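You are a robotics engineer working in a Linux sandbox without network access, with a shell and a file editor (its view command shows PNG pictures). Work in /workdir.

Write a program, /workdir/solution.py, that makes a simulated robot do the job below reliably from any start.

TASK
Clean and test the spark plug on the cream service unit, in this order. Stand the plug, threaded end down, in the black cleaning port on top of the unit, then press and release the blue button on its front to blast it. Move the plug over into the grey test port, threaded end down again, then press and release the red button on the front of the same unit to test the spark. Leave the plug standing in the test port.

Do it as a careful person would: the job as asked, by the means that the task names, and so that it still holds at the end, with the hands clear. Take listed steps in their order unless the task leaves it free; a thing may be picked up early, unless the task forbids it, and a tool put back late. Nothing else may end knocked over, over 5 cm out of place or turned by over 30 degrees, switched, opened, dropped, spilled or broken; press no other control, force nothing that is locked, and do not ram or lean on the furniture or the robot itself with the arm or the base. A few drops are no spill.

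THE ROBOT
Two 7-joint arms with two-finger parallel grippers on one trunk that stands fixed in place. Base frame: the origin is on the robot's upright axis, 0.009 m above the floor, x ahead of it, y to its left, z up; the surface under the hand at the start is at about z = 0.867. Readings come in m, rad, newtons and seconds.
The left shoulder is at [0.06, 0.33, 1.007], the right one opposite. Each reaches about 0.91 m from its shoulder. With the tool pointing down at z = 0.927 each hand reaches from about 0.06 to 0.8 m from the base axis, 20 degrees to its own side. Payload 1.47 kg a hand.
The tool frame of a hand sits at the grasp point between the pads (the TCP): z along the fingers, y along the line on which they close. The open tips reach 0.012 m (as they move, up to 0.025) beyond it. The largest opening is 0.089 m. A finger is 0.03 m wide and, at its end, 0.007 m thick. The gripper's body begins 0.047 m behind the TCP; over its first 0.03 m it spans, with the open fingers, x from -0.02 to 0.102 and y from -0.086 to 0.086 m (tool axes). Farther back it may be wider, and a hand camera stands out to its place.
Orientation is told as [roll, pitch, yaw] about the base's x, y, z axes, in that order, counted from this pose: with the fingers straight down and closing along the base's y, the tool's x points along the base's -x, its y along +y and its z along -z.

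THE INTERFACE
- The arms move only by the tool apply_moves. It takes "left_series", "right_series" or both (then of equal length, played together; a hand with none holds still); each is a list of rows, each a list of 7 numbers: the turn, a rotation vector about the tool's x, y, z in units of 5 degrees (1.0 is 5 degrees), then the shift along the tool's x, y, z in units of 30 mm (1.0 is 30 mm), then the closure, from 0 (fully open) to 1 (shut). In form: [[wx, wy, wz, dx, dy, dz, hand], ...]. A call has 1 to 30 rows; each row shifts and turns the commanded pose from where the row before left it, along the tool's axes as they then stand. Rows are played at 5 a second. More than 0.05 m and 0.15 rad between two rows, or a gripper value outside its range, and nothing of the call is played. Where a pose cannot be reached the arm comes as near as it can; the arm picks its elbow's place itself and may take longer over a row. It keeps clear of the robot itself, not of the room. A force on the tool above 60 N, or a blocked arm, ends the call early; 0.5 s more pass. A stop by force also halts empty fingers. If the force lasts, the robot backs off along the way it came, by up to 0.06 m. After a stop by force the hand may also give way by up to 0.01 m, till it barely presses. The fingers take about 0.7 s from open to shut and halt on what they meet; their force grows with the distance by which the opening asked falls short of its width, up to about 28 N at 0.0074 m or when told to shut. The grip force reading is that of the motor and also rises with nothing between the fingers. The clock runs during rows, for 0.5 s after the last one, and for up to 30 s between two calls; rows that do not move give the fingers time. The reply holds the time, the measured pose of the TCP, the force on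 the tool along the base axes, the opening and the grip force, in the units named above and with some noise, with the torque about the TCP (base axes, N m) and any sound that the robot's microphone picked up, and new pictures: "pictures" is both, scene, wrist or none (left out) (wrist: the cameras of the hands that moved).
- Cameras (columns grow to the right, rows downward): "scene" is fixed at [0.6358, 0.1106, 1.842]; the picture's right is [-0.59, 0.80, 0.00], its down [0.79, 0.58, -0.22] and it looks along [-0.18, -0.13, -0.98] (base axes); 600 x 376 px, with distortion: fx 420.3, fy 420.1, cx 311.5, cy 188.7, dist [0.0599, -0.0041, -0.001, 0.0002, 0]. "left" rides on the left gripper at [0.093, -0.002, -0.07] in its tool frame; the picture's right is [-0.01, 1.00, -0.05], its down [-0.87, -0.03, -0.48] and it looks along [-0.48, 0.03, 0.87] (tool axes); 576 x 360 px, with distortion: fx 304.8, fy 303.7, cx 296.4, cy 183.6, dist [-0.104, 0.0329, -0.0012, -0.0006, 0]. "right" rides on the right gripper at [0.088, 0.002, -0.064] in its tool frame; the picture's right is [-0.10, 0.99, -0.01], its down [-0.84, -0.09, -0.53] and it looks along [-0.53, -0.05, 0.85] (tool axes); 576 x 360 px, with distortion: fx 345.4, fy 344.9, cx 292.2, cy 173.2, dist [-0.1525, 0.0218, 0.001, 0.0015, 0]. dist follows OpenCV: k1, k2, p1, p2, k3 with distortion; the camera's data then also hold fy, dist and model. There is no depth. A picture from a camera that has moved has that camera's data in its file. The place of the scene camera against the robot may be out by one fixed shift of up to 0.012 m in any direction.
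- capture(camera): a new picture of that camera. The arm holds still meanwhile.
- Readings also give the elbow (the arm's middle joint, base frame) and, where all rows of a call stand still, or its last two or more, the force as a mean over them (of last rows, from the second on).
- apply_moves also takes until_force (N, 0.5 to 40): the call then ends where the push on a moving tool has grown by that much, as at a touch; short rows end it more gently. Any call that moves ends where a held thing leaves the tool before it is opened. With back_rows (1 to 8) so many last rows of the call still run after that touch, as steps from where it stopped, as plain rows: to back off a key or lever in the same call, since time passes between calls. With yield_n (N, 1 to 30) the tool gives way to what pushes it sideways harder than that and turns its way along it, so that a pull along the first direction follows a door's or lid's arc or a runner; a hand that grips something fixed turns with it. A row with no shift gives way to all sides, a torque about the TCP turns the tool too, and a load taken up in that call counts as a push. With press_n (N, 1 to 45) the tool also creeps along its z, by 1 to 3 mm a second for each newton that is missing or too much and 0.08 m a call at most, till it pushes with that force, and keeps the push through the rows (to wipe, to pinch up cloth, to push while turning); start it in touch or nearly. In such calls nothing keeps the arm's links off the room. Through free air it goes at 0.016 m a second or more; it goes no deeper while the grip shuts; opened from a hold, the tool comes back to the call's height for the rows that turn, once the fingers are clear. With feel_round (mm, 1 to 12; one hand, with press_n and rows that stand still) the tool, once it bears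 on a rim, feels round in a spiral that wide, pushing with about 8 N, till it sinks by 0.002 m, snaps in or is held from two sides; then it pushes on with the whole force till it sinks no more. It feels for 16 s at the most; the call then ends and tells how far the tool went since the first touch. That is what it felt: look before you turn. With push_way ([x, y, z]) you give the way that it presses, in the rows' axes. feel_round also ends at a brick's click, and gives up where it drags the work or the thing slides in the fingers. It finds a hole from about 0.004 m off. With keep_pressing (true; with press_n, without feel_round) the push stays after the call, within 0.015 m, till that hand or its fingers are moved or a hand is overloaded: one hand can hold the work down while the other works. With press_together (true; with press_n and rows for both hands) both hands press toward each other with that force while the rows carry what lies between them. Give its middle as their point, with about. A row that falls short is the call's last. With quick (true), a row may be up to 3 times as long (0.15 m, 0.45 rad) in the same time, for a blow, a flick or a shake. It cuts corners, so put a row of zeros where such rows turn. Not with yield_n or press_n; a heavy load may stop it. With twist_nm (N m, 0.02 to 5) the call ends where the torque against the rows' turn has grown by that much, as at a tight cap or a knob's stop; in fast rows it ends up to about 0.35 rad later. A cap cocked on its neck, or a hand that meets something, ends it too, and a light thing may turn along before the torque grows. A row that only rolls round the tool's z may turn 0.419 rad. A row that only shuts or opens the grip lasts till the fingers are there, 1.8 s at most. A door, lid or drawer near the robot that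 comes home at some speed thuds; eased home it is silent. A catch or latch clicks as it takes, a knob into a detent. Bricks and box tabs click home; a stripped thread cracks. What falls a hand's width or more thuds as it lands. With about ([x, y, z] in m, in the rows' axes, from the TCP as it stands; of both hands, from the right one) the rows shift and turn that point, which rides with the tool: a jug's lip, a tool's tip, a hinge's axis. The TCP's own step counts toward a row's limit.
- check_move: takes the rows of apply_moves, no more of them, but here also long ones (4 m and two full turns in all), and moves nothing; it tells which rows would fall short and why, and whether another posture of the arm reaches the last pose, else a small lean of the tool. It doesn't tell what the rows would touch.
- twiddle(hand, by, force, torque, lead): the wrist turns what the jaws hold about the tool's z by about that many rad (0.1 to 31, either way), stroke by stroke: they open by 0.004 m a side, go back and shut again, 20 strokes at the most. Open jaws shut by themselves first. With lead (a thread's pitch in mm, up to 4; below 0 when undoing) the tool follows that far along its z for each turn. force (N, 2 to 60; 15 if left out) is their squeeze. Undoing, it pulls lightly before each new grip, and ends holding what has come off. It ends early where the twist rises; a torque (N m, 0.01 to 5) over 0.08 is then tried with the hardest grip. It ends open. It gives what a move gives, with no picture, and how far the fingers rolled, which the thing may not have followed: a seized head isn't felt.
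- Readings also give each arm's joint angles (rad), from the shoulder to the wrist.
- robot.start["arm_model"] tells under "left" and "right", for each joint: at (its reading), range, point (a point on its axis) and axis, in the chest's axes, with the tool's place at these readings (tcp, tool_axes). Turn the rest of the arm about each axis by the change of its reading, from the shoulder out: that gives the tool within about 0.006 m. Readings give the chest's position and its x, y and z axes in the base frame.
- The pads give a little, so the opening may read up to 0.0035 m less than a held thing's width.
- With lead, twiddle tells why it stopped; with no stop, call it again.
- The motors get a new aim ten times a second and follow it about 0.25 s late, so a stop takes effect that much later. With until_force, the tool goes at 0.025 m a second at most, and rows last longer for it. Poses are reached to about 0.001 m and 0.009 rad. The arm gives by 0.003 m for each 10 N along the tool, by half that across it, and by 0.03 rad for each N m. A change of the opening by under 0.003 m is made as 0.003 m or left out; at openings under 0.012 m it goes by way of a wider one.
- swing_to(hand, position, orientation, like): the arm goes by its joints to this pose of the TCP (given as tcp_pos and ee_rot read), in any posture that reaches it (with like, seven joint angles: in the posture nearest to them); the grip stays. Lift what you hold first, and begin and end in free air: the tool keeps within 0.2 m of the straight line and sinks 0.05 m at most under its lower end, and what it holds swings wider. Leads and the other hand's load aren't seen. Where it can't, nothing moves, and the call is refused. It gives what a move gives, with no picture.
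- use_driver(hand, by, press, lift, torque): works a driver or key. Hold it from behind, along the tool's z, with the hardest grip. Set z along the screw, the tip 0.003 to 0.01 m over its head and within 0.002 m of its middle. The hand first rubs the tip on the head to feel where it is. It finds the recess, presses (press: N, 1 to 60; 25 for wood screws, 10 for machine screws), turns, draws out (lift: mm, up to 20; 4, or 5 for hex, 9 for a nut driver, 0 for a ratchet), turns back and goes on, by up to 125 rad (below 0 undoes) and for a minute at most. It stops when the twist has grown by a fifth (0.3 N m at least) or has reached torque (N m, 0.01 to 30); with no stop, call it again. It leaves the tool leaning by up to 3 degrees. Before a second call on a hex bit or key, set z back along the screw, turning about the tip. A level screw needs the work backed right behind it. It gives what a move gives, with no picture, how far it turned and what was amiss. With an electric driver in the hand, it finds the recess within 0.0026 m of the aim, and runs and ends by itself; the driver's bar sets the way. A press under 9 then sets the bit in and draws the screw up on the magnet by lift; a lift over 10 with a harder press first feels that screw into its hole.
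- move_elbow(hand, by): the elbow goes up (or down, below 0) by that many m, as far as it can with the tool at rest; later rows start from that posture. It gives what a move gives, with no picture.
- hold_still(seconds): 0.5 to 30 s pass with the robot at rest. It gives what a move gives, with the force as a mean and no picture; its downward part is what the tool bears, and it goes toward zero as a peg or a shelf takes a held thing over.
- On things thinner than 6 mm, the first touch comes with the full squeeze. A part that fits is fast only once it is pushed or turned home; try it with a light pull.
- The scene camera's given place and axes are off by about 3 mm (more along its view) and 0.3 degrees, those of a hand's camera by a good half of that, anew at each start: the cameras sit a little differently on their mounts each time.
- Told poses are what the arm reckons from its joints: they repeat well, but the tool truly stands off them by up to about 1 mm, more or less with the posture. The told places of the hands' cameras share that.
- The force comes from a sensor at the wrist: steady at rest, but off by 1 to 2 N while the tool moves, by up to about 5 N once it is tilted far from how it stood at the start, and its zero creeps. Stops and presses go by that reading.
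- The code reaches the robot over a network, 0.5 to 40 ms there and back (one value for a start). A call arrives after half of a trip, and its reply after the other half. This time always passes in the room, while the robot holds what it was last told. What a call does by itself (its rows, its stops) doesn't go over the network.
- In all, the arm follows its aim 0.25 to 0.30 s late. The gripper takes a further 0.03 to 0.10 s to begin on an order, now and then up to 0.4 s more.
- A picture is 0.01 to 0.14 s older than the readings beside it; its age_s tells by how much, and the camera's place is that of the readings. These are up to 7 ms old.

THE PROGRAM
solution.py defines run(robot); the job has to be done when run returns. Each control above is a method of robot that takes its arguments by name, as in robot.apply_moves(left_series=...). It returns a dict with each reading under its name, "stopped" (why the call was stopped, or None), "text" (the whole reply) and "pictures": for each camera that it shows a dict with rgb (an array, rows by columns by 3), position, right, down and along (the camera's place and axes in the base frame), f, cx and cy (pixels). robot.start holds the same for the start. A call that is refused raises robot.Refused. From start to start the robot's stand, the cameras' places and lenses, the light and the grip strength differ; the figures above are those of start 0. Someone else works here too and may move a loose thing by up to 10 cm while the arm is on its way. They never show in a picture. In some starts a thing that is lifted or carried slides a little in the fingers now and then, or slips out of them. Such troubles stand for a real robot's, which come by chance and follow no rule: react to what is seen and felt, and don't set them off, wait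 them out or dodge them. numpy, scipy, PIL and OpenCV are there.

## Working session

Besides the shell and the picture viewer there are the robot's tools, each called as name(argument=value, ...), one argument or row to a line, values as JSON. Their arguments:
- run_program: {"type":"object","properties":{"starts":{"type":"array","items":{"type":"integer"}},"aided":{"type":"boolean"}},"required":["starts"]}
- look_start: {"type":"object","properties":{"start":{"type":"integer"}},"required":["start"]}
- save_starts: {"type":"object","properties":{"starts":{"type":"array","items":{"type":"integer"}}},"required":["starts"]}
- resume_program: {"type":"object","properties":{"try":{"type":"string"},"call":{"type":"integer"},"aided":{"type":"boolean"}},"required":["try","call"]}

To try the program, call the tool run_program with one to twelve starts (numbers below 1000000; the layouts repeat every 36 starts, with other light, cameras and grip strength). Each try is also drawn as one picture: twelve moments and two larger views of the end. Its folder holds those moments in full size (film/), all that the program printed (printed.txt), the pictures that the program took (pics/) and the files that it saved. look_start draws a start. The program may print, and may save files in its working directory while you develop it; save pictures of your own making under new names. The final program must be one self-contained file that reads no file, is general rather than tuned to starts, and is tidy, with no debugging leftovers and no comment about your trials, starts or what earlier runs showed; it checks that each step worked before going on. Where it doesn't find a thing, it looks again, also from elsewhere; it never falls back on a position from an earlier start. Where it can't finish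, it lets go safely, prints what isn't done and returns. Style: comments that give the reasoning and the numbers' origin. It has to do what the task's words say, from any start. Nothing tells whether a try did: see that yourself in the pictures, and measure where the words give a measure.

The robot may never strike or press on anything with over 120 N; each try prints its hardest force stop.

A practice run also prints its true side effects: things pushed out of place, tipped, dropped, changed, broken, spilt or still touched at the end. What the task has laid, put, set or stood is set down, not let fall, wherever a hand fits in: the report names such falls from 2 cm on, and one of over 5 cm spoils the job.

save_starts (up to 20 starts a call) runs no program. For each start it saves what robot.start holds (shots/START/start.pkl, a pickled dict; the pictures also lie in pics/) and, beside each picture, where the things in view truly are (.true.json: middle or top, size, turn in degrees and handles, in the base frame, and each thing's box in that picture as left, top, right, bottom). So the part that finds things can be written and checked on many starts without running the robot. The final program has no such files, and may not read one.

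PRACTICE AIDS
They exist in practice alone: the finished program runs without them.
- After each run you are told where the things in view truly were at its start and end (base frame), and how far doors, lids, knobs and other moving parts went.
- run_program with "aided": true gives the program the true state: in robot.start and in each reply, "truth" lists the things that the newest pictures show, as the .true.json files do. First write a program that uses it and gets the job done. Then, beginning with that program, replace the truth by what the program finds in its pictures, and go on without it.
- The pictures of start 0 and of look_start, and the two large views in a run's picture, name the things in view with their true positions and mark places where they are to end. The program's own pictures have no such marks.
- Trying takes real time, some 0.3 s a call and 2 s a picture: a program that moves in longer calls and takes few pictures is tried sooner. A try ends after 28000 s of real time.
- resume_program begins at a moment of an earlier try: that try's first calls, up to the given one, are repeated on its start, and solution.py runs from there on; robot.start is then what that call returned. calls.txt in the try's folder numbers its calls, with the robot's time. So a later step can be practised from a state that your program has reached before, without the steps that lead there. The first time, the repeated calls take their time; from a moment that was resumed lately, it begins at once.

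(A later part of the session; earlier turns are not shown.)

```bash
cd /workdir && cat src/b_vision.py
```

```text
# ----------------------------------------------------------------- pictures --
class View:
    """One picture with its camera model."""

    def __init__(self, picture):
        # Grain is smoothed and the exposure divided out, so that one contrast
        # threshold serves every camera and light.
        rgb = cv2.GaussianBlur(np.asarray(picture["rgb"], np.float32), (0, 0), 0.6)
        self.image = rgb / max(float(np.median(rgb)), 1.0)
        self.usable = np.zeros(rgb.shape[:2], np.float32)
        self.usable[2:-2, 2:-2] = 1
        self.position = np.array(picture["position"], float)
        self.axes = np.array([picture[name] for name in ("right", "down", "along")], float)
        self.focal = np.array([picture["f"], picture.get("fy", picture["f"])], float)
        self.centre = np.array([picture["cx"], picture["cy"]], float)
        self.dist = np.array(picture.get("dist", np.zeros(5)), float)

    def project(self, points):
        """Pixels of base-frame points, by OpenCV's lens model."""
        seen = (points - self.position) @ self.axes.T
        depth = np.maximum(seen[..., 2], 1e-3)
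        # The lens polynomial folds back far outside the picture, hence the clip.
        x, y = (np.clip(seen[..., i] / depth, -1.5, 1.5) for i in (0, 1))
        k1, k2, p1, p2, k3 = self.dist
        r2 = x * x + y * y
        radial = np.maximum(1 + r2 * (k1 + r2 * (k2 + r2 * k3)), 0.7)
        bent = np.stack([x * radial + 2 * p1 * x * y + p2 * (r2 + 2 * x * x),
                         y * radial + 2 * p2 * x * y + p1 * (r2 + 2 * y * y)], -1)
        return bent * self.focal + self.centre

    def hide(self, corners):
        """Mark as unusable what the convex body with these corners covers."""
        hull = cv2.convexHull(np.round(self.project(corners)).astype(np.int32))
        cv2.fillConvexPoly(self.usable, hull, 0)

    def sample(self, pixels):
        """Colours at a 2D array of pixels, and which of them are usable."""
        pixels = np.asarray(pixels, np.float32)
        colours = cv2.remap(self.image, pixels, None, cv2.INTER_LINEAR,
                            borderMode=cv2.BORDER_REPLICATE)
        return colours, cv2.remap(self.usable, pixels, None, cv2.INTER_LINEAR) > 0.99

    def plan(self, frame, half, cell):
        """The picture redrawn on the frame's level plane, as (lightness, yellowness).

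        Both are logarithms, so exposure and colour cast only add a constant.
        """
        ticks = np.arange(-half, half + cell / 2, cell)
        x, y = np.meshgrid(ticks, ticks, indexing="ij")
        colours, usable = self.sample(self.project(frame.world(np.dstack([x, y, 0 * x]))))
        colours[~usable] = np.median(self.image[::8, ::8], axis=(0, 1))
        red, green, blue = np.moveaxis(np.log(colours + 0.15), -1, 0)  # 0.15 tames dark grain
        return np.dstack([(red + green) / 2, 2 * ((red + green) / 2 - blue)])


# ---------------------------------------------- rough search: colour sketches --
# (lightness, yellowness) of the materials against the bench, as View.plan gives them.
BENCH, CREAM, BLACK, WOOD = (0.0, 0.0), (0.25, 0.40), (-0.7, 0.0), (0.1, 0.9)
BUTTON_COLOUR = {"blue": (-0.4, -0.8), "red": (-0.3, 0.5)}
SHADE = np.array([-0.3, 0.0])  # upright faces get less light


class Sketch:
    """A thing as a camera sees it, drawn on the level plane of the thing's frame."""

    def __init__(self, eye, half_x, half_y, cell, ground):
        self.eye, self.cell = eye, cell
        self.x, self.y = np.meshgrid(np.arange(-half_x, half_x + cell / 2, cell),
                                     np.arange(-half_y, half_y + cell / 2, cell), indexing="ij")
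        self.image = np.full(self.x.shape + (2,), ground, np.float32)

    def at_height(self, z):
        """Where the cells' lines of sight pass this height."""
        share = z / self.eye[2]
        return self.x + share * (self.eye[0] - self.x), self.y + share * (self.eye[1] - self.y)

    def slab(self, low, high, z, colour):
        x, y = self.at_height(z)
        self.image[(x >= low[0]) & (x <= high[0]) & (y >= low[1]) & (y <= high[1])] = colour

    def box(self, low, high, colour):
        for z in np.linspace(low[2], high[2], 8):
            self.slab(low, high, z, colour + SHADE)
        self.slab(low, high, high[2], colour)

    def disc(self, centre, radius, colour):
        x, y = self.at_height(centre[2])
        self.image[np.hypot(x - centre[0], y - centre[1]) <= radius] = colour


def unit_sketch(eye, cell):
    sketch = Sketch(eye, 0.132, 0.150, cell, BENCH)
    sketch.box(*UNIT_BOX, CREAM)
    for name, face in BUTTON_FACE.items():
        sketch.disc(face, BUTTON_RADIUS, BUTTON_COLOUR[name])
    for (port, colour), z in product((("cleaning", BLACK), ("test", BENCH)),
                                     np.linspace(0, SEAT_DEPTH, 3)):
        sketch.disc((0, PORT_Y[port], z), COLLAR_RADIUS[port], colour)
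    return sketch


def stand_sketch(eye, cell):
    sketch = Sketch(eye, 0.034, 0.094, cell, BENCH)
    sketch.box(*STAND_BOX, WOOD)
    for y in POCKET_Y:
        sketch.slab((-POCKET_HALF, y - POCKET_HALF), (POCKET_HALF, y + POCKET_HALF), 0,
                    np.add(WOOD, BLACK) / 2 + SHADE)
    return sketch


def seek(draw, view, frames, half, cell):
    """The best match within half of any frame's origin: (correlation, frame)."""
    found = []
    for frame in frames:
        sketch, plan = draw(frame.local(view.position), cell), view.plan(frame, half, cell)
        plan[::2, ::2] += 0.1  # a faint chequer, lest featureless ground match by chance
        match = cv2.matchTemplate(plan, sketch.image, cv2.TM_CCOEFF_NORMED)
        i, j = np.unravel_index(np.argmax(match), match.shape)
        origin = frame.world([i * cell - half - sketch.x[0, 0], j * cell - half - sketch.y[0, 0], 0])
        found.append((match[i, j], Frame(origin, frame.yaw, frame.scale)))
    return best(found)


def rough_unit(view):
    """The unit anywhere in a picture, to about 2 cm: (correlation, frame)."""
    def frames(towards, yaws_deg, scales):
        # One picture cannot tell size from distance. But the bench grows with
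        # the workplace: the unit's top is about 1.02 m times the scale high.
        # This only seeds the search; the hand camera measures the height.
        for yaw, scale in product(np.radians(yaws_deg), scales):
            length = (1.02 * scale - view.position[2]) / towards[2]
            yield Frame(view.position + length * towards, yaw, scale)

    coarse = frames(view.axes[2], range(-180, 180, 8), (0.93, 1.0, 1.07))
    match, unit = seek(unit_sketch, view, coarse, 0.72, 0.006)
    for half, cell, step in ((0.21, 0.006, 2), (0.165, 0.003, 1)):
        steps = step * np.arange(-4, 5)
        finer = frames(unit.origin - view.position, np.degrees(unit.yaw) + steps,
                       unit.scale + 0.005 * steps)
        match, unit = seek(unit_sketch, view, finer, half, cell)
    return match, unit


def nearer_unit(view, unit):
    """A roughly known unit in a hand camera's picture, to a few pixels: (correlation, frame)."""
    for half, cell, step in ((0.24, 0.006, 3), (0.165, 0.003, 1)):
        steps, sight = step * np.arange(-3, 4), unit.origin - view.position
        frames = [Frame(unit.origin + 0.012 * farther * sight, unit.yaw + 0.012 * turn, unit.scale)
                  for farther, turn in product(steps, steps)]
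        match, unit = seek(unit_sketch, view, frames, half, cell)
    return match, unit


def rough_stand(view, unit):
    """The plug stand round the unit's front, to a few mm: (correlation, frame)."""
    stand = Frame(unit.world([2 * FRONT_X, 0, STAND_TOP_Z]), unit.yaw, unit.scale)
    for half, cell, turns_deg in ((0.30, 0.004, range(-90, 90, 5)), (0.12, 0.002, range(-5, 6))):
        frames = [stand.changed([0, 0, 0, turn, 0]) for turn in np.radians(turns_deg)]
        match, stand = seek(stand_sketch, view, frames, half, cell)
    return match, stand


# ------------------------------------------------- exact places: edge fitting --
# An outline is an array of edge points, each with three rows: its place, the
# edge's direction and the way out of the shape. All but the plug's are
# outlines of dark shapes on a lighter ground.
def circle(centre, first, second, radius, count):
    turn = np.linspace(0, 2 * np.pi, count, endpoint=False)[:, None]
    out = np.cos(turn) * first + np.sin(turn) * second
    along = np.cos(turn) * second - np.sin(turn) * first
    return np.stack([centre + radius * out, along, out], 1)


def line(start, end, out, count):
    share = (np.arange(count)[:, None] + 0.5) / count
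    points = start + share * (end - start)
    return np.stack(np.broadcast_arrays(points, normed(end - start), out), 1)


def rectangle(centre, first, second, count):
    """first and second reach from the centre to the sides."""
    return np.concatenate([line(centre + out - along, centre + out + along, normed(out), count)
                           for out, along in ((first, second), (-first, second),
                                              (second, first), (-second, first))])


def unit_outline(unit, view):
    """Bores, black collar, display and spark window, and which points face the camera."""
    x, y, z = unit.scale * unit.axes
    parts = [circle(unit.world([0, side, SEAT_DEPTH]), x, y, BORE_RADIUS, 40)
             for side in PORT_Y.values()]
    seen = [np.ones(80, bool)]
    # Against the cream top one sees the far half of the collar's rim and the
    # near half of its foot.
    for height, side in ((SEAT_DEPTH, -1), (0, 1)):
        rim = circle(unit.world([0, PORT_Y["cleaning"], height]), x, y,
                     COLLAR_RADIUS["cleaning"], 40)
        parts.append(rim)
        seen.append(side * np.sum(rim[:, 2] * (view.position - rim[:, 0]), 1) > 0)
    parts.append(rectangle(unit.world(DISPLAY_CENTRE), DISPLAY_HALF[0] * y, DISPLAY_HALF[1] * z, 8))
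    parts.append(circle(unit.world(WINDOW_CENTRE), y, z, WINDOW_RADIUS, 16))
    facing = normed(unit.world(DISPLAY_CENTRE) - view.position) @ unit.axes[0]
    seen.append(np.full(48, facing > 0.35))
    return np.concatenate(parts), np.concatenate(seen)


def stand_outline(stand, _view):
    """The mouths of the four pockets."""
    x, y, _ = POCKET_HALF * stand.scale * stand.axes
    points = np.concatenate([rectangle(stand.world([0, side, 0]), x, y, 5) for side in POCKET_Y])
    return points, np.ones(len(points), bool)


def fingers_outline(pose, _view):
    """The ends of the wide open fingers."""
    edges = np.concatenate([FINGER_EDGES, FINGER_EDGES * [1, -1, 1]])
    points = np.concatenate([line(pose.world(start), pose.world(end), pose.axes @ out, 10)
                             for start, end, out in edges])
    return points, np.ones(len(points), bool)


def plug_outline(plug, view):
    """Flanks and end circles of the plug's parts, and which points are not hidden."""
    side = normed(np.cross(plug.axis, view.position - plug.middle))
    front = np.cross(side, plug.axis)
    pieces = []
    for part in PLUG_PARTS:
        ends = ((plug.at(part.low), plug.scale * part.radius),
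                (plug.at(part.high), plug.scale * part.top_radius))
        pieces += [circle(centre, side, front, radius, 16) for centre, radius in ends]
        pieces += [line(*(centre + radius * out for centre, radius in ends), out,
                        round((part.high - part.low) / 0.002)) for out in (side, -side)]
    points = np.concatenate(pieces)
    # A point is hidden if its line of sight runs through the plug itself.
    steps = np.geomspace(0.001, 0.06, 20)[:, None, None]
    sight = points[:, 0] + steps * normed(view.position - points[:, 0])
    seen = np.all(plug.clearance(sight) > -1e-4, 0)
    if plug.upright:  # its lower end is then inside a seat or under the fingers
        seen &= (points[:, 0] - plug.at(HEXAGON.high - 0.001)) @ plug.axis > 0
    return points, seen


def drawn(outline, thing, view):
    """An outline's visible points: their numbers, places and outward normals in the picture."""
    points, seen = outline(thing, view)
    place, along, out = np.moveaxis(points[seen], 1, 0)
    pixel = view.project(place)
    tangent = normed(view.project(place + 1e-4 * along) - pixel + 1e-9)
    normal = tangent[:, ::-1] * [1, -1]
    outward = np.sum(normal * (view.project(place + 1e-4 * out) - pixel), 1)
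    return np.flatnonzero(seen), place, normal * np.where(outward < 0, -1, 1)[:, None]


def contrast(outline, view, pixels, normals):
    """How well the picture shows the outline's kind of edge here, and where it can tell."""
    def difference(way):
        (ahead, usable), (behind, usable_too) = view.sample(pixels + way), view.sample(pixels - way)
        return ahead - behind, usable & usable_too

    over, usable = difference(normals)
    along, _ = difference(normals[:, ::-1] * [1, -1])
    if outline is not plug_outline:  # the plug is lighter than some grounds, darker than others
        over = np.maximum(over, 0)
    # An edge that only crosses the outline changes along it as well.
    step = np.sqrt(np.mean(over ** 2, -1)) - np.sqrt(np.mean(along ** 2, -1))
    return np.maximum(step, 0) * usable, usable


NO_SHIFT = np.zeros((1, 3))


def scores(outline, thing, views, shifts, width=1.0):
    """How much of the outline the pictures show (0 to 1), for each shift of the thing.

    Edges are felt over width pixels to each side; more forgives a rougher guess.
    """
    total, count, points = np.zeros(len(shifts)), np.zeros(len(shifts)), 0
    for view in views:
        _, place, normal = drawn(outline, thing, view)
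        pixels = view.project(place + shifts[:, None])
        step, usable = contrast(outline, view, pixels, width * normal)
        total += np.sum(step ** 2 / (step ** 2 + 0.08 ** 2), 1)  # grain is about 0.03
        count += usable.sum(1)
        points = max(points, len(place))
    return total / np.maximum(count, 0.7 * points)  # a glimpse of a thing proves little


def best_shift(outline, thing, views, shifts, width=1.0):
    """The best of these shifts: (score, shifted thing)."""
    score = scores(outline, thing, views, shifts, width)
    return score.max(), thing.changed(np.r_[shifts[np.argmax(score)], 0, 0])


def fit(outline, thing, views, doubt, reaches=(3, 2, 1.5)):
    """Move the thing till its outline lies on the pictures' edges: (score, thing).

    doubt tells how far off each of its five values may be; reaches tell, for
    each round, within how many pixels an edge is looked for.
    """
    doubt = np.maximum(doubt, 1e-6)
    change = np.zeros(5)  # in units of the doubt
    for reach in reaches:
        offsets = np.arange(-reach, reach + 0.1, 0.25)
        pairs = []
        for view in views:
            index, place, normal = drawn(outline, thing.changed(change * doubt), view)
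            pixel = view.project(place)
            step, usable = contrast(outline, view, pixel + offsets[:, None, None] * normal, normal)
            peak = np.argmax(step, 0)
            good = usable.all(0) & (step.max(0) > 0.05) & (peak > 0) & (peak < len(offsets) - 1)
            edge = pixel + offsets[peak, None] * normal
            pairs.append((view, index[good], edge[good], normal[good]))

        def misfit(trial):
            moved = thing.changed(trial * doubt)
            gaps = np.concatenate([
                np.sum((view.project(outline(moved, view)[0][index, 0]) - edge) * normal, 1)
                for view, index, edge, normal in pairs])
            # Gaps of over a pixel are mostly other things' edges: they count less.
            return np.r_[np.sign(gaps) * np.sqrt(np.log1p(gaps ** 2)), trial]

        change = least_squares(misfit, change, method="lm", max_nfev=36).x
    return best_shift(outline, thing.changed(change * doubt), views, NO_SHIFT)




# ----------------------------------------------------------- finding the plug --
def seated_plug(views, seat, scale):
    """The plug as it would stand in this seat: (score, plug)."""
    play = np.arange(-0.004, 0.0041, 0.0005)  # 2.5 mm in the seat, and the seat's own error
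    _, plug = best_shift(plug_outline, Plug(seat, UP, scale), views, lattice(play, play, [0]))
    return fit(plug_outline, plug, views, [0.002, 0.002, 0.001, 0.1, 0.1], (3, 2))


def refitted_plug(views, plug):
    """A plug known to about 5 mm, in pictures from nearby: (score in the newest, plug)."""
    ticks = np.arange(-0.005, 0.0051, 0.0005)
    sideways = across(normed(plug.middle - views[-1].position))
    _, plug = best_shift(plug_outline, plug, views[-1:], lattice(ticks, ticks) @ sideways, 1.5)
    _, plug = fit(plug_outline, plug, views, [0.002, 0.002, 0.002, 0.1, 0.1], (5, 3, 2))
    return best_shift(plug_outline, plug, views[-1:], NO_SHIFT)


def held_plug(view, pose, expected):
    """The plug between the fingers, where it may have slid or turned: (score, plug)."""
    closing = pose.axes[:, 1]
    # Sideways it cannot slide: what shows there is the error of the camera's place.
    tried = lattice(np.arange(-0.016, 0.0061, 0.0005), np.arange(-0.004, 0.0041, 0.00025))
    found = []
    for turn in np.radians(range(-30, 31, 2)):
        plug = expected.along(turned(expected.axis, turn * closing), expected.nearest(pose.position))
        shifts = tried @ [plug.axis, closing]
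        # Seen almost end-on, a turn is hard to tell from a slide: it has to show clearly.
        doubt = 0.06 * (turn != 0) + 0.05 * abs(turn) + 3 * abs(tried[:, 0])
        score = scores(plug_outline, plug, [view], shifts, 1.5) - doubt
        found.append((score.max(), plug.changed(np.r_[shifts[np.argmax(score)], 0, 0])))
    return best(found)


def white_rods(views, unit, count=10):
    """Guesses at a plug in any attitude: where most pictures agree on a thin white rod."""
    def slim_things(view):
        # In blue light the ceramic outshines the bench, the cream paint and the wood.
        blue = np.log(view.image[..., 2] + 0.15)
        size = 2 * int(0.012 * view.focal[0] / distance(view.position, unit.origin)) + 1
        disc = cv2.getStructuringElement(cv2.MORPH_ELLIPSE, (size, size))
        light, dark = (np.minimum(cv2.morphologyEx(blue, kind, disc), 0.6)
                       for kind in (cv2.MORPH_TOPHAT, cv2.MORPH_BLACKHAT))
        return cv2.GaussianBlur((light - dark / 2) * view.usable, (0, 0), size / 10)

    maps = [slim_things(view) for view in views]

    def votes(points):
        return sum(map_coordinates(image, np.moveaxis(view.project(points), -1, 0)[::-1], order=1)
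                   for image, view in zip(maps, views))

    # The insulator is within 0.09 m above the bench or the unit, even on the stand or a collar.
    heights = np.arange(0.007, 0.092, 0.005)
    over_bench = lattice(np.arange(-0.45, 0.2, 0.005), np.arange(-0.4, 0.4, 0.005), BENCH_Z + heights)
    over_unit = lattice(np.arange(-0.13, 0.12, 0.005), np.arange(-0.15, 0.15, 0.005), heights)
    spots = unit.world(np.vstack([over_bench[box_clearance(over_bench, *UNIT_BOX) > 0], over_unit]))
    tally = votes(spots)
    yaw, rise = np.radians(lattice(range(0, 360, 6), range(-84, 90, 12))).T
    axes = np.column_stack([np.cos(yaw) * np.cos(rise), np.sin(yaw) * np.cos(rise), np.sin(rise)])
    middle = (INSULATOR.low + INSULATOR.high) / 2
    for _ in range(count):
        spot = spots[np.argmax(tally)]
        tally[distance(spots, spot) < 0.035] = -np.inf
        centres = spot + 0.004 * lattice(*[range(-3, 4)] * 3)
        centres = centres[np.argsort(-votes(centres))[:40], None]
        white, thread = (np.mean([votes(centres + unit.scale * (length - middle) * axes)
                                  for length in np.linspace(part.low + 0.003, part.high - 0.003, 4)], 0)
                         for part in (INSULATOR, THREAD))
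        i, j = np.unravel_index(np.argmax(white - thread / 2), white.shape)
        yield Plug(centres[i, 0] - unit.scale * middle * axes[j], axes[j], unit.scale)


def loose_plug(views, unit):
    """The plug wherever it has got to: (score in the three pictures that show it best, plug)."""
    def clearest(plug, width):
        rated = [(scores(plug_outline, plug, [view], NO_SHIFT, width)[0], view) for view in views]
        return zip(*sorted(rated, key=lambda pair: -pair[0])[:3])

    found, ticks = [], np.linspace(-1, 1, 5)
    for guess in white_rods(views, unit):
        shifts = lattice(0.006 * ticks, 0.003 * ticks, 0.003 * ticks) @ [guess.axis, *across(guess.axis)]
        _, plug = best(best_shift(plug_outline, guess.changed(tilt), views, shifts, 2)
                       for tilt in lattice([0], [0], [0], (-0.15, 0, 0.15), (-0.15, 0, 0.15)))
        _, plug = fit(plug_outline, plug, views, [0.003, 0.003, 0.003, 0.1, 0.1])
        found.append((np.mean(next(clearest(plug, 1))), plug))
    return best(found)


def display_text(view, unit):
    """The display's inside, straightened out, as a grey picture with 0.5 mm cells."""
    y, z = np.meshgrid(*(np.arange(0.005 - half, half - 0.005, 0.0005) for half in DISPLAY_HALF))
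    colours, _ = view.sample(view.project(unit.world(np.dstack([0 * y, y, z]) + DISPLAY_CENTRE)))
    return colours.mean(-1)


def likeness(text, other):
    """Correlation of two pictures of the display that may be shifted by 2 mm."""
    return cv2.matchTemplate(text, other[4:-4, 4:-4], cv2.TM_CCOEFF_NORMED).max()
```

```bash
cd /workdir && cat src/c_arm.py src/d_plan.py
```

```text
# ---------------------------------------------------------------------- arms --
FULL_OPENING, PAD_HALF_WIDTH, FINGER_END = 0.089, 0.015, 0.007
# The hand behind its fingers in tool axes, measured in the other hand's
# pictures: body and flange, camera, and the block opposite the camera.
HAND_BOXES = (((-0.038, -0.056, -0.26), (0.038, 0.056, -0.07)),
              ((0.0, -0.022, -0.10), (0.112, 0.022, -0.05)),
              ((-0.060, -0.030, -0.125), (0.0, 0.030, -0.08)))


def tip_reach(opening):
    """How far the fingertips lie beyond the TCP: they swing on links of 0.055 m."""
    return np.sqrt(0.055 ** 2 - (opening / 2 - 0.009) ** 2) - 0.0305


def finger_points(opening, side):
    """Points all over one finger, which thickens by half the way from its tip."""
    x, share, way = lattice(np.linspace(-1, 1, 5) * PAD_HALF_WIDTH, (0, 0.5, 1),
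                            np.arange(0, 0.061, 0.005)).T
    return np.column_stack([x, side * (opening / 2 + share * (FINGER_END + way / 2)),
                            tip_reach(opening) - way])


@cache
def hand_points(opening):
    """Points all over the hand, in tool axes."""
    spread = 0.054 + 0.4 * opening
    knuckles = ((-0.025, -spread, -0.07), (0.025, spread, -0.033))
    boxes = [lattice(*(np.linspace(a, b, int((b - a) / 0.02) + 2) for a, b in zip(low, high)))
             for low, high in HAND_BOXES + (knuckles,)]
    return np.concatenate(boxes + [finger_points(opening, side) for side in (-1, 1)])


def pointing(yaw, pitch, roll=0.0):
    """Tool axes with the fingers pitch below level; at no roll the camera is on top."""
    z = np.cos(pitch) * heading(yaw) - np.sin(pitch) * UP
    y = heading(yaw - np.pi / 2)
    return Rotation.from_rotvec(roll * z).as_matrix() @ np.column_stack([np.cross(y, z), y, z])


class Arm:
    """One arm: its kinematics, its moves, its gripper and its camera."""

    def __init__(self, robot, side):
        self.robot, self.side = robot, side
        self.readings, self.sounds = dict(robot.start), ""
        self.aim, self.closure = self.pose, 0.0
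        model = robot.start["arm_model"][side]
        chest = Pose(robot.start["chest position"], np.array(robot.start["chest axes"]).T)
        self.model_angles, self.limits = np.array(model["at"]), np.array(model["range"]).T
        self.pivots, self.hinges = chest.world(model["point"]), normed(model["axis"] @ chest.axes.T)
        self.model_tool = Pose(chest.world(model["tcp"]), chest.axes @ np.array(model["tool_axes"]).T)
        self.shoulder = self.pivots[0]
        self.camera_error = np.zeros(3)
        view = self.look()
        self.camera_place = (view.position - self.aim.position) @ self.aim.axes
        self.camera_tilt = np.arccos(view.axes[2] @ self.aim.axes[:, 2])

    def reading(self, name):
        return np.array(self.readings[f"{self.side}_{name}"], float)

    @property
    def pose(self):
        turn = Rotation.from_euler("xyz", self.reading("ee_rot")).as_matrix()
        return Pose(self.reading("tcp_pos"), turn @ FINGERS_DOWN)

    @property
    def gripping(self):
        """Whether the shut fingers have something between them (the terminal is 5.6 mm)."""
        return self.closure == 1 and self.reading("width") > 0.003

    def bearing(self, point):
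        return np.arctan2(point[1] - self.shoulder[1], point[0] - self.shoulder[0])

    def chain(self, angles):
        """The tool's pose and the joints' pivots and hinges at these joint angles."""
        link, pivots, hinges = Pose(np.zeros(3), np.eye(3)), [], []
        turns = Rotation.from_rotvec(self.hinges * (angles - self.model_angles)[:, None])
        for pivot, hinge, turn in zip(self.pivots, self.hinges, turns.as_matrix()):
            pivots.append(link.world(pivot))
            hinges.append(link.axes @ hinge)
            link = Pose(link.world(pivot - turn @ pivot), link.axes @ turn)
        tool = Pose(link.world(self.model_tool.position), link.axes @ self.model_tool.axes)
        return tool, np.array(pivots), np.array(hinges)

    def posture(self, pose):
        """Joint angles that reach the pose with the elbow up, or None."""
        # By the arm model, the wrist lies 0.247 m behind the TCP and 0.076 m
        # beside the tool's axis, and 0.649 m at most from the shoulder.
        x, y, z = (pose.back(0.247).position - self.shoulder) @ pose.axes
        if np.hypot(np.hypot(x, y) - 0.076, z) > 0.649:
            return None
        swivel = self.bearing(pose.position) * np.sign(self.hinges[0, 2])
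        seeds = [np.array([swivel, 0.3, 0, 1.5, 0, 0.3, roll]) for roll in np.arange(-2.8, 3, 0.7)]
        _, angles = best((np.sum(self.chain(seed)[0].axes * pose.axes), seed) for seed in seeds)
        for _ in range(150):  # damped least squares; 0.3 m weighs turns against shifts
            tool, pivots, hinges = self.chain(angles)
            miss = np.r_[pose.position - tool.position,
                         0.3 * Rotation.from_matrix(pose.axes @ tool.axes.T).as_rotvec()]
            if np.linalg.norm(miss) < 2e-4:
                return angles
            rates = np.vstack([np.cross(hinges, tool.position - pivots).T, 0.3 * hinges.T])
            damping = (1e-5 + 0.1 * miss @ miss) * np.eye(6)
            angles = np.clip(angles + rates.T @ np.linalg.solve(rates @ rates.T + damping, miss),
                             self.limits[0] + 0.1, self.limits[1] - 0.1)
        return None

    def note(self, reply, goal):
        """Take in a reply; tell whether the call got to its goal."""
        self.readings.update(reply)
        self.sounds += str(reply.get("heard", ""))
        arrived = goal is not None and not reply["stopped"] and "out of reach" not in reply["text"]
        # Rows add to the commanded pose, which a stop resets to where the tool is.
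        self.aim = goal if arrived else self.pose
        return arrived

    def play(self, rows, goal, **options):
        series = [[*map(float, row), self.closure] for row in rows]
        return self.note(self.robot.apply_moves(**{f"{self.side}_series": series}, **options), goal)

    def pause(self, rows):
        self.play(np.zeros((rows, 6)), self.aim)

    def glide(self, pose, step, **options):
        """Go in a straight line, step m a row; tell whether the hand got there."""
        start, shift = self.aim, pose.position - self.aim.position
        turn = Rotation.from_matrix(start.axes.T @ pose.axes).as_rotvec()
        count = int(max(np.linalg.norm(shift) / step, np.linalg.norm(turn) / 0.12) + 0.999)
        poses = [Pose(start.position + share * shift,
                      start.axes @ Rotation.from_rotvec(share * turn).as_matrix())
                 for share in np.linspace(0, 1, count + 1)]
        rows = [np.r_[np.degrees(turn) / 5, shift @ at.axes / 0.03] / count for at in poses[:-1]]
        return all(self.play(rows[first:first + 30], poses[min(first + 30, count)], **options)
                   for first in range(0, count, 30))

    def move(self, pose, step=0.03):
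        """Go in a straight line through free air."""
        if not self.glide(pose, step):
            raise Trouble(f"a move ended early: {self.readings['stopped'] or 'out of reach'}")

    def touch(self, pose, force, step):
        """Go towards the pose till something pushes back; tell whether it did."""
        if self.glide(pose, step, until_force=force):
            return False
        if "force" not in (self.readings["stopped"] or ""):
            raise Trouble(f"a move ended early: {self.readings['stopped'] or 'out of reach'}")
        return True

    def feel_round(self, width_mm):
        """Slide what is held about on a rim till it sinks in."""
        self.play(np.zeros((3, 6)), None, press_n=5, feel_round=width_mm,
                  push_way=(-UP @ self.aim.axes).tolist())

    def swing(self, pose):
        """Go by the joints through free air, which also puts the posture in order."""
        posture = self.posture(pose)
        if posture is None:
            raise Trouble("a pose is out of reach")
        angles = Rotation.from_matrix(pose.axes @ FINGERS_DOWN).as_euler("xyz")
        try:
            reply = self.robot.swing_to(hand=self.side, position=pose.position.tolist(),
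                                        orientation=angles.tolist(), like=posture.tolist())
        except self.robot.Refused:
            self.move(pose)
            return
        if not self.note(reply, pose):
            raise Trouble(f"a swing ended early: {reply['stopped']}")

    def open_to(self, opening):
        closure = 1 - opening / FULL_OPENING
        if closure != self.closure:
            self.closure = closure
            self.pause(2)

    def look(self, hide_fingers=True):
        view = View(self.robot.capture(camera=self.side)["pictures"][self.side])
        view.position -= self.pose.axes @ self.camera_error
        for side in (-1, 1) if hide_fingers else ():
            view.hide(self.pose.world(finger_points(self.reading("width"), side)))
        return view

    def check_camera(self):
        """Its told place is out by a few mm: the wide open fingers seem shifted by as much."""
        views, ticks = [self.look(hide_fingers=False)], np.linspace(-0.008, 0.008, 21)
        _, seen = best_shift(fingers_outline, self.pose, views, lattice(ticks, ticks, ticks), 2)
        score, seen = fit(fingers_outline, seen, views, [0.002, 0.002, 0.002, 0, 0], (4, 3, 2))
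        if score > 0.75:
            self.camera_error += (seen.position - self.pose.position) @ self.pose.axes

    def looking_at(self, point, away, dip_deg, turn_deg=0):
        """The pose in which the camera has the point in its middle, away m off."""
        yaw, dip = self.bearing(point) + np.radians(turn_deg), np.radians(dip_deg)
        axes = pointing(yaw, dip - self.camera_tilt)
        return Pose(point - away * pointing(yaw, dip)[:, 2] - axes @ self.camera_place, axes)


# ------------------------------------------------------------------ planning --
STAND_OFF = 0.07  # a hand comes in and leaves along its fingers over this length
LIFT = 0.05 * UP  # out of a seat, with 0.02 m to spare for a plug that has slid
Grasp = namedtuple("Grasp", "pose opening")


def hold(scale, lean_deg, depth, shift=0.0, camera_side=1):
    """A way to hold the plug across the fingers, as the plug in tool axes.

    The hand leans over the terminal, on whose side the camera is (or, with -1,
    is not). The pads reach depth past the plug's axis and, unless shifted along
    it, keep 5 mm from the hexagon: the grip does not depend on how that is turned.
    """
    cos, sin = np.cos(np.radians(lean_deg)), np.sin(np.radians(lean_deg))
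    axis, inward = np.array([camera_side * cos, 0, -sin]), np.array([camera_side * sin, 0, cos])
    overhang = max(0, -0.014 * sin / cos)  # leaning the other way, the pads must pass over it
    length = scale * HEXAGON.high + 0.005 + PAD_HALF_WIDTH * cos + overhang + shift
    tip = np.array([0, 0, tip_reach(2 * INSULATOR.radius)])
    return Plug(tip - length * axis - (depth - PAD_HALF_WIDTH * abs(sin)) * inward, axis, scale)


def pose_with(held, plug, towards):
    """The pose that has the held plug at the given one, the fingers nearest to towards."""
    def triad(axis, way):
        side = normed(np.cross(axis, way))
        return np.column_stack([axis, side, np.cross(axis, side)])

    axes = triad(plug.axis, towards) @ triad(held.axis, [0, 0, 1]).T
    return Pose(plug.foot - axes @ held.foot, axes)


def side_grasps(arm, plug):
    """Grasps of a standing plug, best first. A flat hand and a shallow grip reach farthest."""
    straight = plug.along(UP, plug.at(INSULATOR.high))
    for turn, (lean, depth) in product(np.radians((0, 30, -30, 60, -60)),
                                       ((20, 0.020), (15, 0.020), (15, 0.013), (35, 0.013))):
        towards = heading(arm.bearing(plug.foot) + turn)
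        yield Grasp(pose_with(hold(plug.scale, lean, depth), straight, towards), 0.055)


def top_grasps(plug):
    """Grasps of a lying plug, best first; the tips stop 2 mm short of what it lies on.

    Apart from leaning, the hand may roll round the plug, or come askew and turn
    it straight as the fingers shut.
    """
    def awkwardness(way):
        lean, roll, skew, shift, camera_side, opening = way
        return (abs(lean - 18) / 2 + abs(roll) + abs(skew) + 1000 * abs(shift)
                - 10 * camera_side + 500 * abs(opening - 0.032))

    ways = product((18, 14, 26, 40, 55, 0, -20, -40, -55), (0, 7, -7, 14, -14, 35, -35),
                   (0, 20, -20, 40, -40), (0, 0.010, -0.028), (1, -1), (0.021, 0.032, 0.046))
    for lean, roll, skew, shift, camera_side, opening in sorted(ways, key=awkwardness):
        axis = turned(plug.axis, np.radians(skew) * UP)
        straight = plug.along(axis, plug.at(0.055 + shift))
        held = hold(plug.scale, lean, 0.0035 if roll else 0.0055, shift, camera_side)
        yield Grasp(pose_with(held, straight, turned(-UP, np.radians(roll) * axis)), opening)


def gripped(pose, plug):
    """The plug in tool axes once the fingers have shut on it and centred it."""
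    held = pose.taking(plug)
    held = held.along(held.axis * [1, 0, 1], held.nearest([0, 0, tip_reach(0)]))
    return Plug(held.foot * [1, 0, 1], held.axis, held.scale)


class Workplace:
    """The unit, the stand if it has been seen, and the ways a hand can go among them."""

    # In unit axes: the bench, the shelf over the unit's back, and to both sides
    # the room that is left to the other gear on the bench.
    SURROUNDINGS = (((-1, -1, -1), (1, 1, BENCH_Z)), ((0.11, -1, 0.15), (1, 1, 1)),
                    ((-0.25, 0.23, -1), (1, 1, 0.06)), ((-0.25, -1, -1), (1, -0.23, 0.06)))

    def __init__(self, unit, stand=None):
        self.unit, self.stand = unit, stand
        self.ports = {port: unit.world([0, y, 0]) for port, y in PORT_Y.items()}
        self.pockets = [stand.world([0, y, -SEAT_DEPTH])
                        for y in sorted(POCKET_Y, key=abs)] if stand else []

    def clearance(self, points):
        """The least distance of the points from anything but the plug."""
        local = self.unit.local(points)
        buttons = [(np.subtract(face, [0, BUTTON_RADIUS, BUTTON_RADIUS]),
                    (FRONT_X, face[1] + BUTTON_RADIUS, face[2] + BUTTON_RADIUS))
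                   for face in BUTTON_FACE.values()]
        gaps = [box_clearance(local, *box) for box in (UNIT_BOX, *buttons, *self.SURROUNDINGS)]
        gaps += [np.maximum(distance(local[..., :2], [0, y]) - COLLAR_RADIUS[port],
                            local[..., 2] - SEAT_DEPTH) for port, y in PORT_Y.items()]
        if self.stand:
            gaps += [box_clearance(self.stand.local(points), *box)
                     for box in (STAND_BOX, STAND_FOOT_BOX)]
        return self.unit.scale * np.min(gaps)

    def reaches(self, arm, pose):
        """Whether the arm gets there, with 3 mm to spare and room for its elbow and wrist."""
        posture = arm.posture(pose.moved(0.003 * normed(pose.position - arm.shoulder)))
        return posture is not None and self.clearance(arm.chain(posture)[1][3:6]) > 0.05

    def passable(self, arm, route, opening):
        """Whether the hand gets along these poses in straight lines."""
        if any(pose is None for pose in route):
            return False
        hands = [pose.world(hand_points(opening)) for pose in route]
        return (all(self.reaches(arm, pose) for pose in route)
                and all(self.clearance(np.linspace(one, other, 9)) > 0.001
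                        for one, other in zip(hands, hands[1:])))

    def gate(self, arm, pose):
        """The nearest pose in free air, above and in front of the unit, or None.

        Swings go from gate to gate; they may sink by 0.05 m.
        """
        lowest = pose.world(hand_points(FULL_OPENING))[:, 2].min()
        high = pose.moved(max(0, self.unit.origin[2] + 0.11 - lowest) * UP)
        for way in np.arange(0, 0.4, 0.02):
            gate = high.moved(-way * heading(arm.bearing(pose.position)))
            if self.unit.local(gate.position)[0] < FRONT_X - 0.07 and self.reaches(arm, gate):
                return gate
        return None

    def carrying_route(self, arm, start, end):
        """From one lifted pose to another: up and over, or for a wide turn from gate to gate."""
        if start.angle_to(end) > 0.6:
            return [start, self.gate(arm, start), self.gate(arm, end), end]
        rise = end.position[2] - start.position[2]
        return [start, start.moved(rise * UP) if rise > 0 else end.moved(-rise * UP), end]

    def grasps(self, arm, plug):
        """The grasps that the arm can get to and lift from, best first."""
        for grasp in side_grasps(arm, plug) if abs(plug.axis[2]) > 0.9 else top_grasps(plug):
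            hand, near = grasp.pose.world(hand_points(grasp.opening)), grasp.pose.back(STAND_OFF)
            if (self.clearance(hand) > 0.001 and plug.clearance(hand).min() > 0.003
                    and self.passable(arm, [near, grasp.pose, grasp.pose.moved(LIFT)], grasp.opening)
                    and self.passable(arm, [self.gate(arm, near), near], grasp.opening)):
                yield grasp

    def goals(self, kind):
        """Ways for the plug to be in a port, in the stand or on the bench in front of it."""
        scale = self.unit.scale
        if kind != "bench":
            seats = self.pockets if kind == "stand" else [self.ports[kind]]
            return [Plug(seat, UP, scale) for seat in seats]
        lying = [Plug(self.unit.world([x, y - side * PLUG_LENGTH / 2, BENCH_Z + HEXAGON.radius]),
                      side * self.unit.axes[1], scale)
                 for x, y, side in product((-0.29, -0.19), (0, 0.08, -0.05), (1, -1))]
        # Raised by 0.04 m, a plug with that much room round it is nearest to the bench.
        return [plug for plug in lying
                if self.clearance(np.linspace(plug.foot, plug.at(PLUG_LENGTH)) + 0.04 * UP) > 0.04]

    def setting(self, arm, held, start, kind):
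        """The pose that sets the held plug down at such a goal, coming from start, or None."""
        for goal in self.goals(kind):
            pose = pose_with(held, goal, heading(arm.bearing(goal.foot)) if goal.upright else -UP)
            if not goal.upright:  # with a deep grip the fingertips meet the bench first
                short = 0.002 - self.clearance(pose.world(hand_points(0.02)))
                pose = pose.moved(np.clip(short, 0, 0.015) * UP)
            route = self.carrying_route(arm, start, pose.moved(LIFT))
            if self.passable(arm, route[1:] + [pose], 0.02):
                return pose
        return None

    def transfer(self, arms, plug, port, failed):
        """The arm and the grasp for the plug's next move towards the port.

        What cannot go there at once goes to the stand, where either hand can take
        it anew, or else to the bench. Poses like the failed ones are left out.
        """
        in_stand = any(plug.stands_in(pocket) for pocket in self.pockets)
        for kind, arm in product([port] if in_stand else [port, "stand", "bench"], arms):
            for grasp in islice(self.grasps(arm, plug), 60):
                pose = grasp.pose
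                if any(distance(pose.position, other.position) < 0.008 and pose.angle_to(other) < 0.2
                       for other in failed):
                    continue
                if self.setting(arm, gripped(pose, plug), pose.moved(LIFT), kind):
                    return arm, grasp
        raise Trouble("no hand can take the plug from where it is")

    def pressing(self, arm, face):
        """The pose with the shut fingertips 4 mm before a button's face, or None.

        They come down steeply over the stand, and the camera is turned to the display.
        """
        options = []
        for pitch_deg, high in product((56, 50, 62, 44, 36), (0.001, 0.004)):
            axes = pointing(self.unit.yaw, np.radians(pitch_deg), np.copysign(np.pi / 2, face[1]))
            edge = [0, np.copysign(FINGER_END, axes[2, 1]), tip_reach(0)]  # of the upper finger
            pose = Pose(self.unit.world(np.add(face, [-0.004, 0, high])) - axes @ edge, axes)
            if all(self.reaches(arm, end) for end in (pose.back(STAND_OFF),
                                                      pose.moved(0.016 * self.unit.axes[0]))):
                options.append((min(self.clearance(pose.world(hand_points(0))), 0.003), pose))
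        return best(options)[1] if options else None
```

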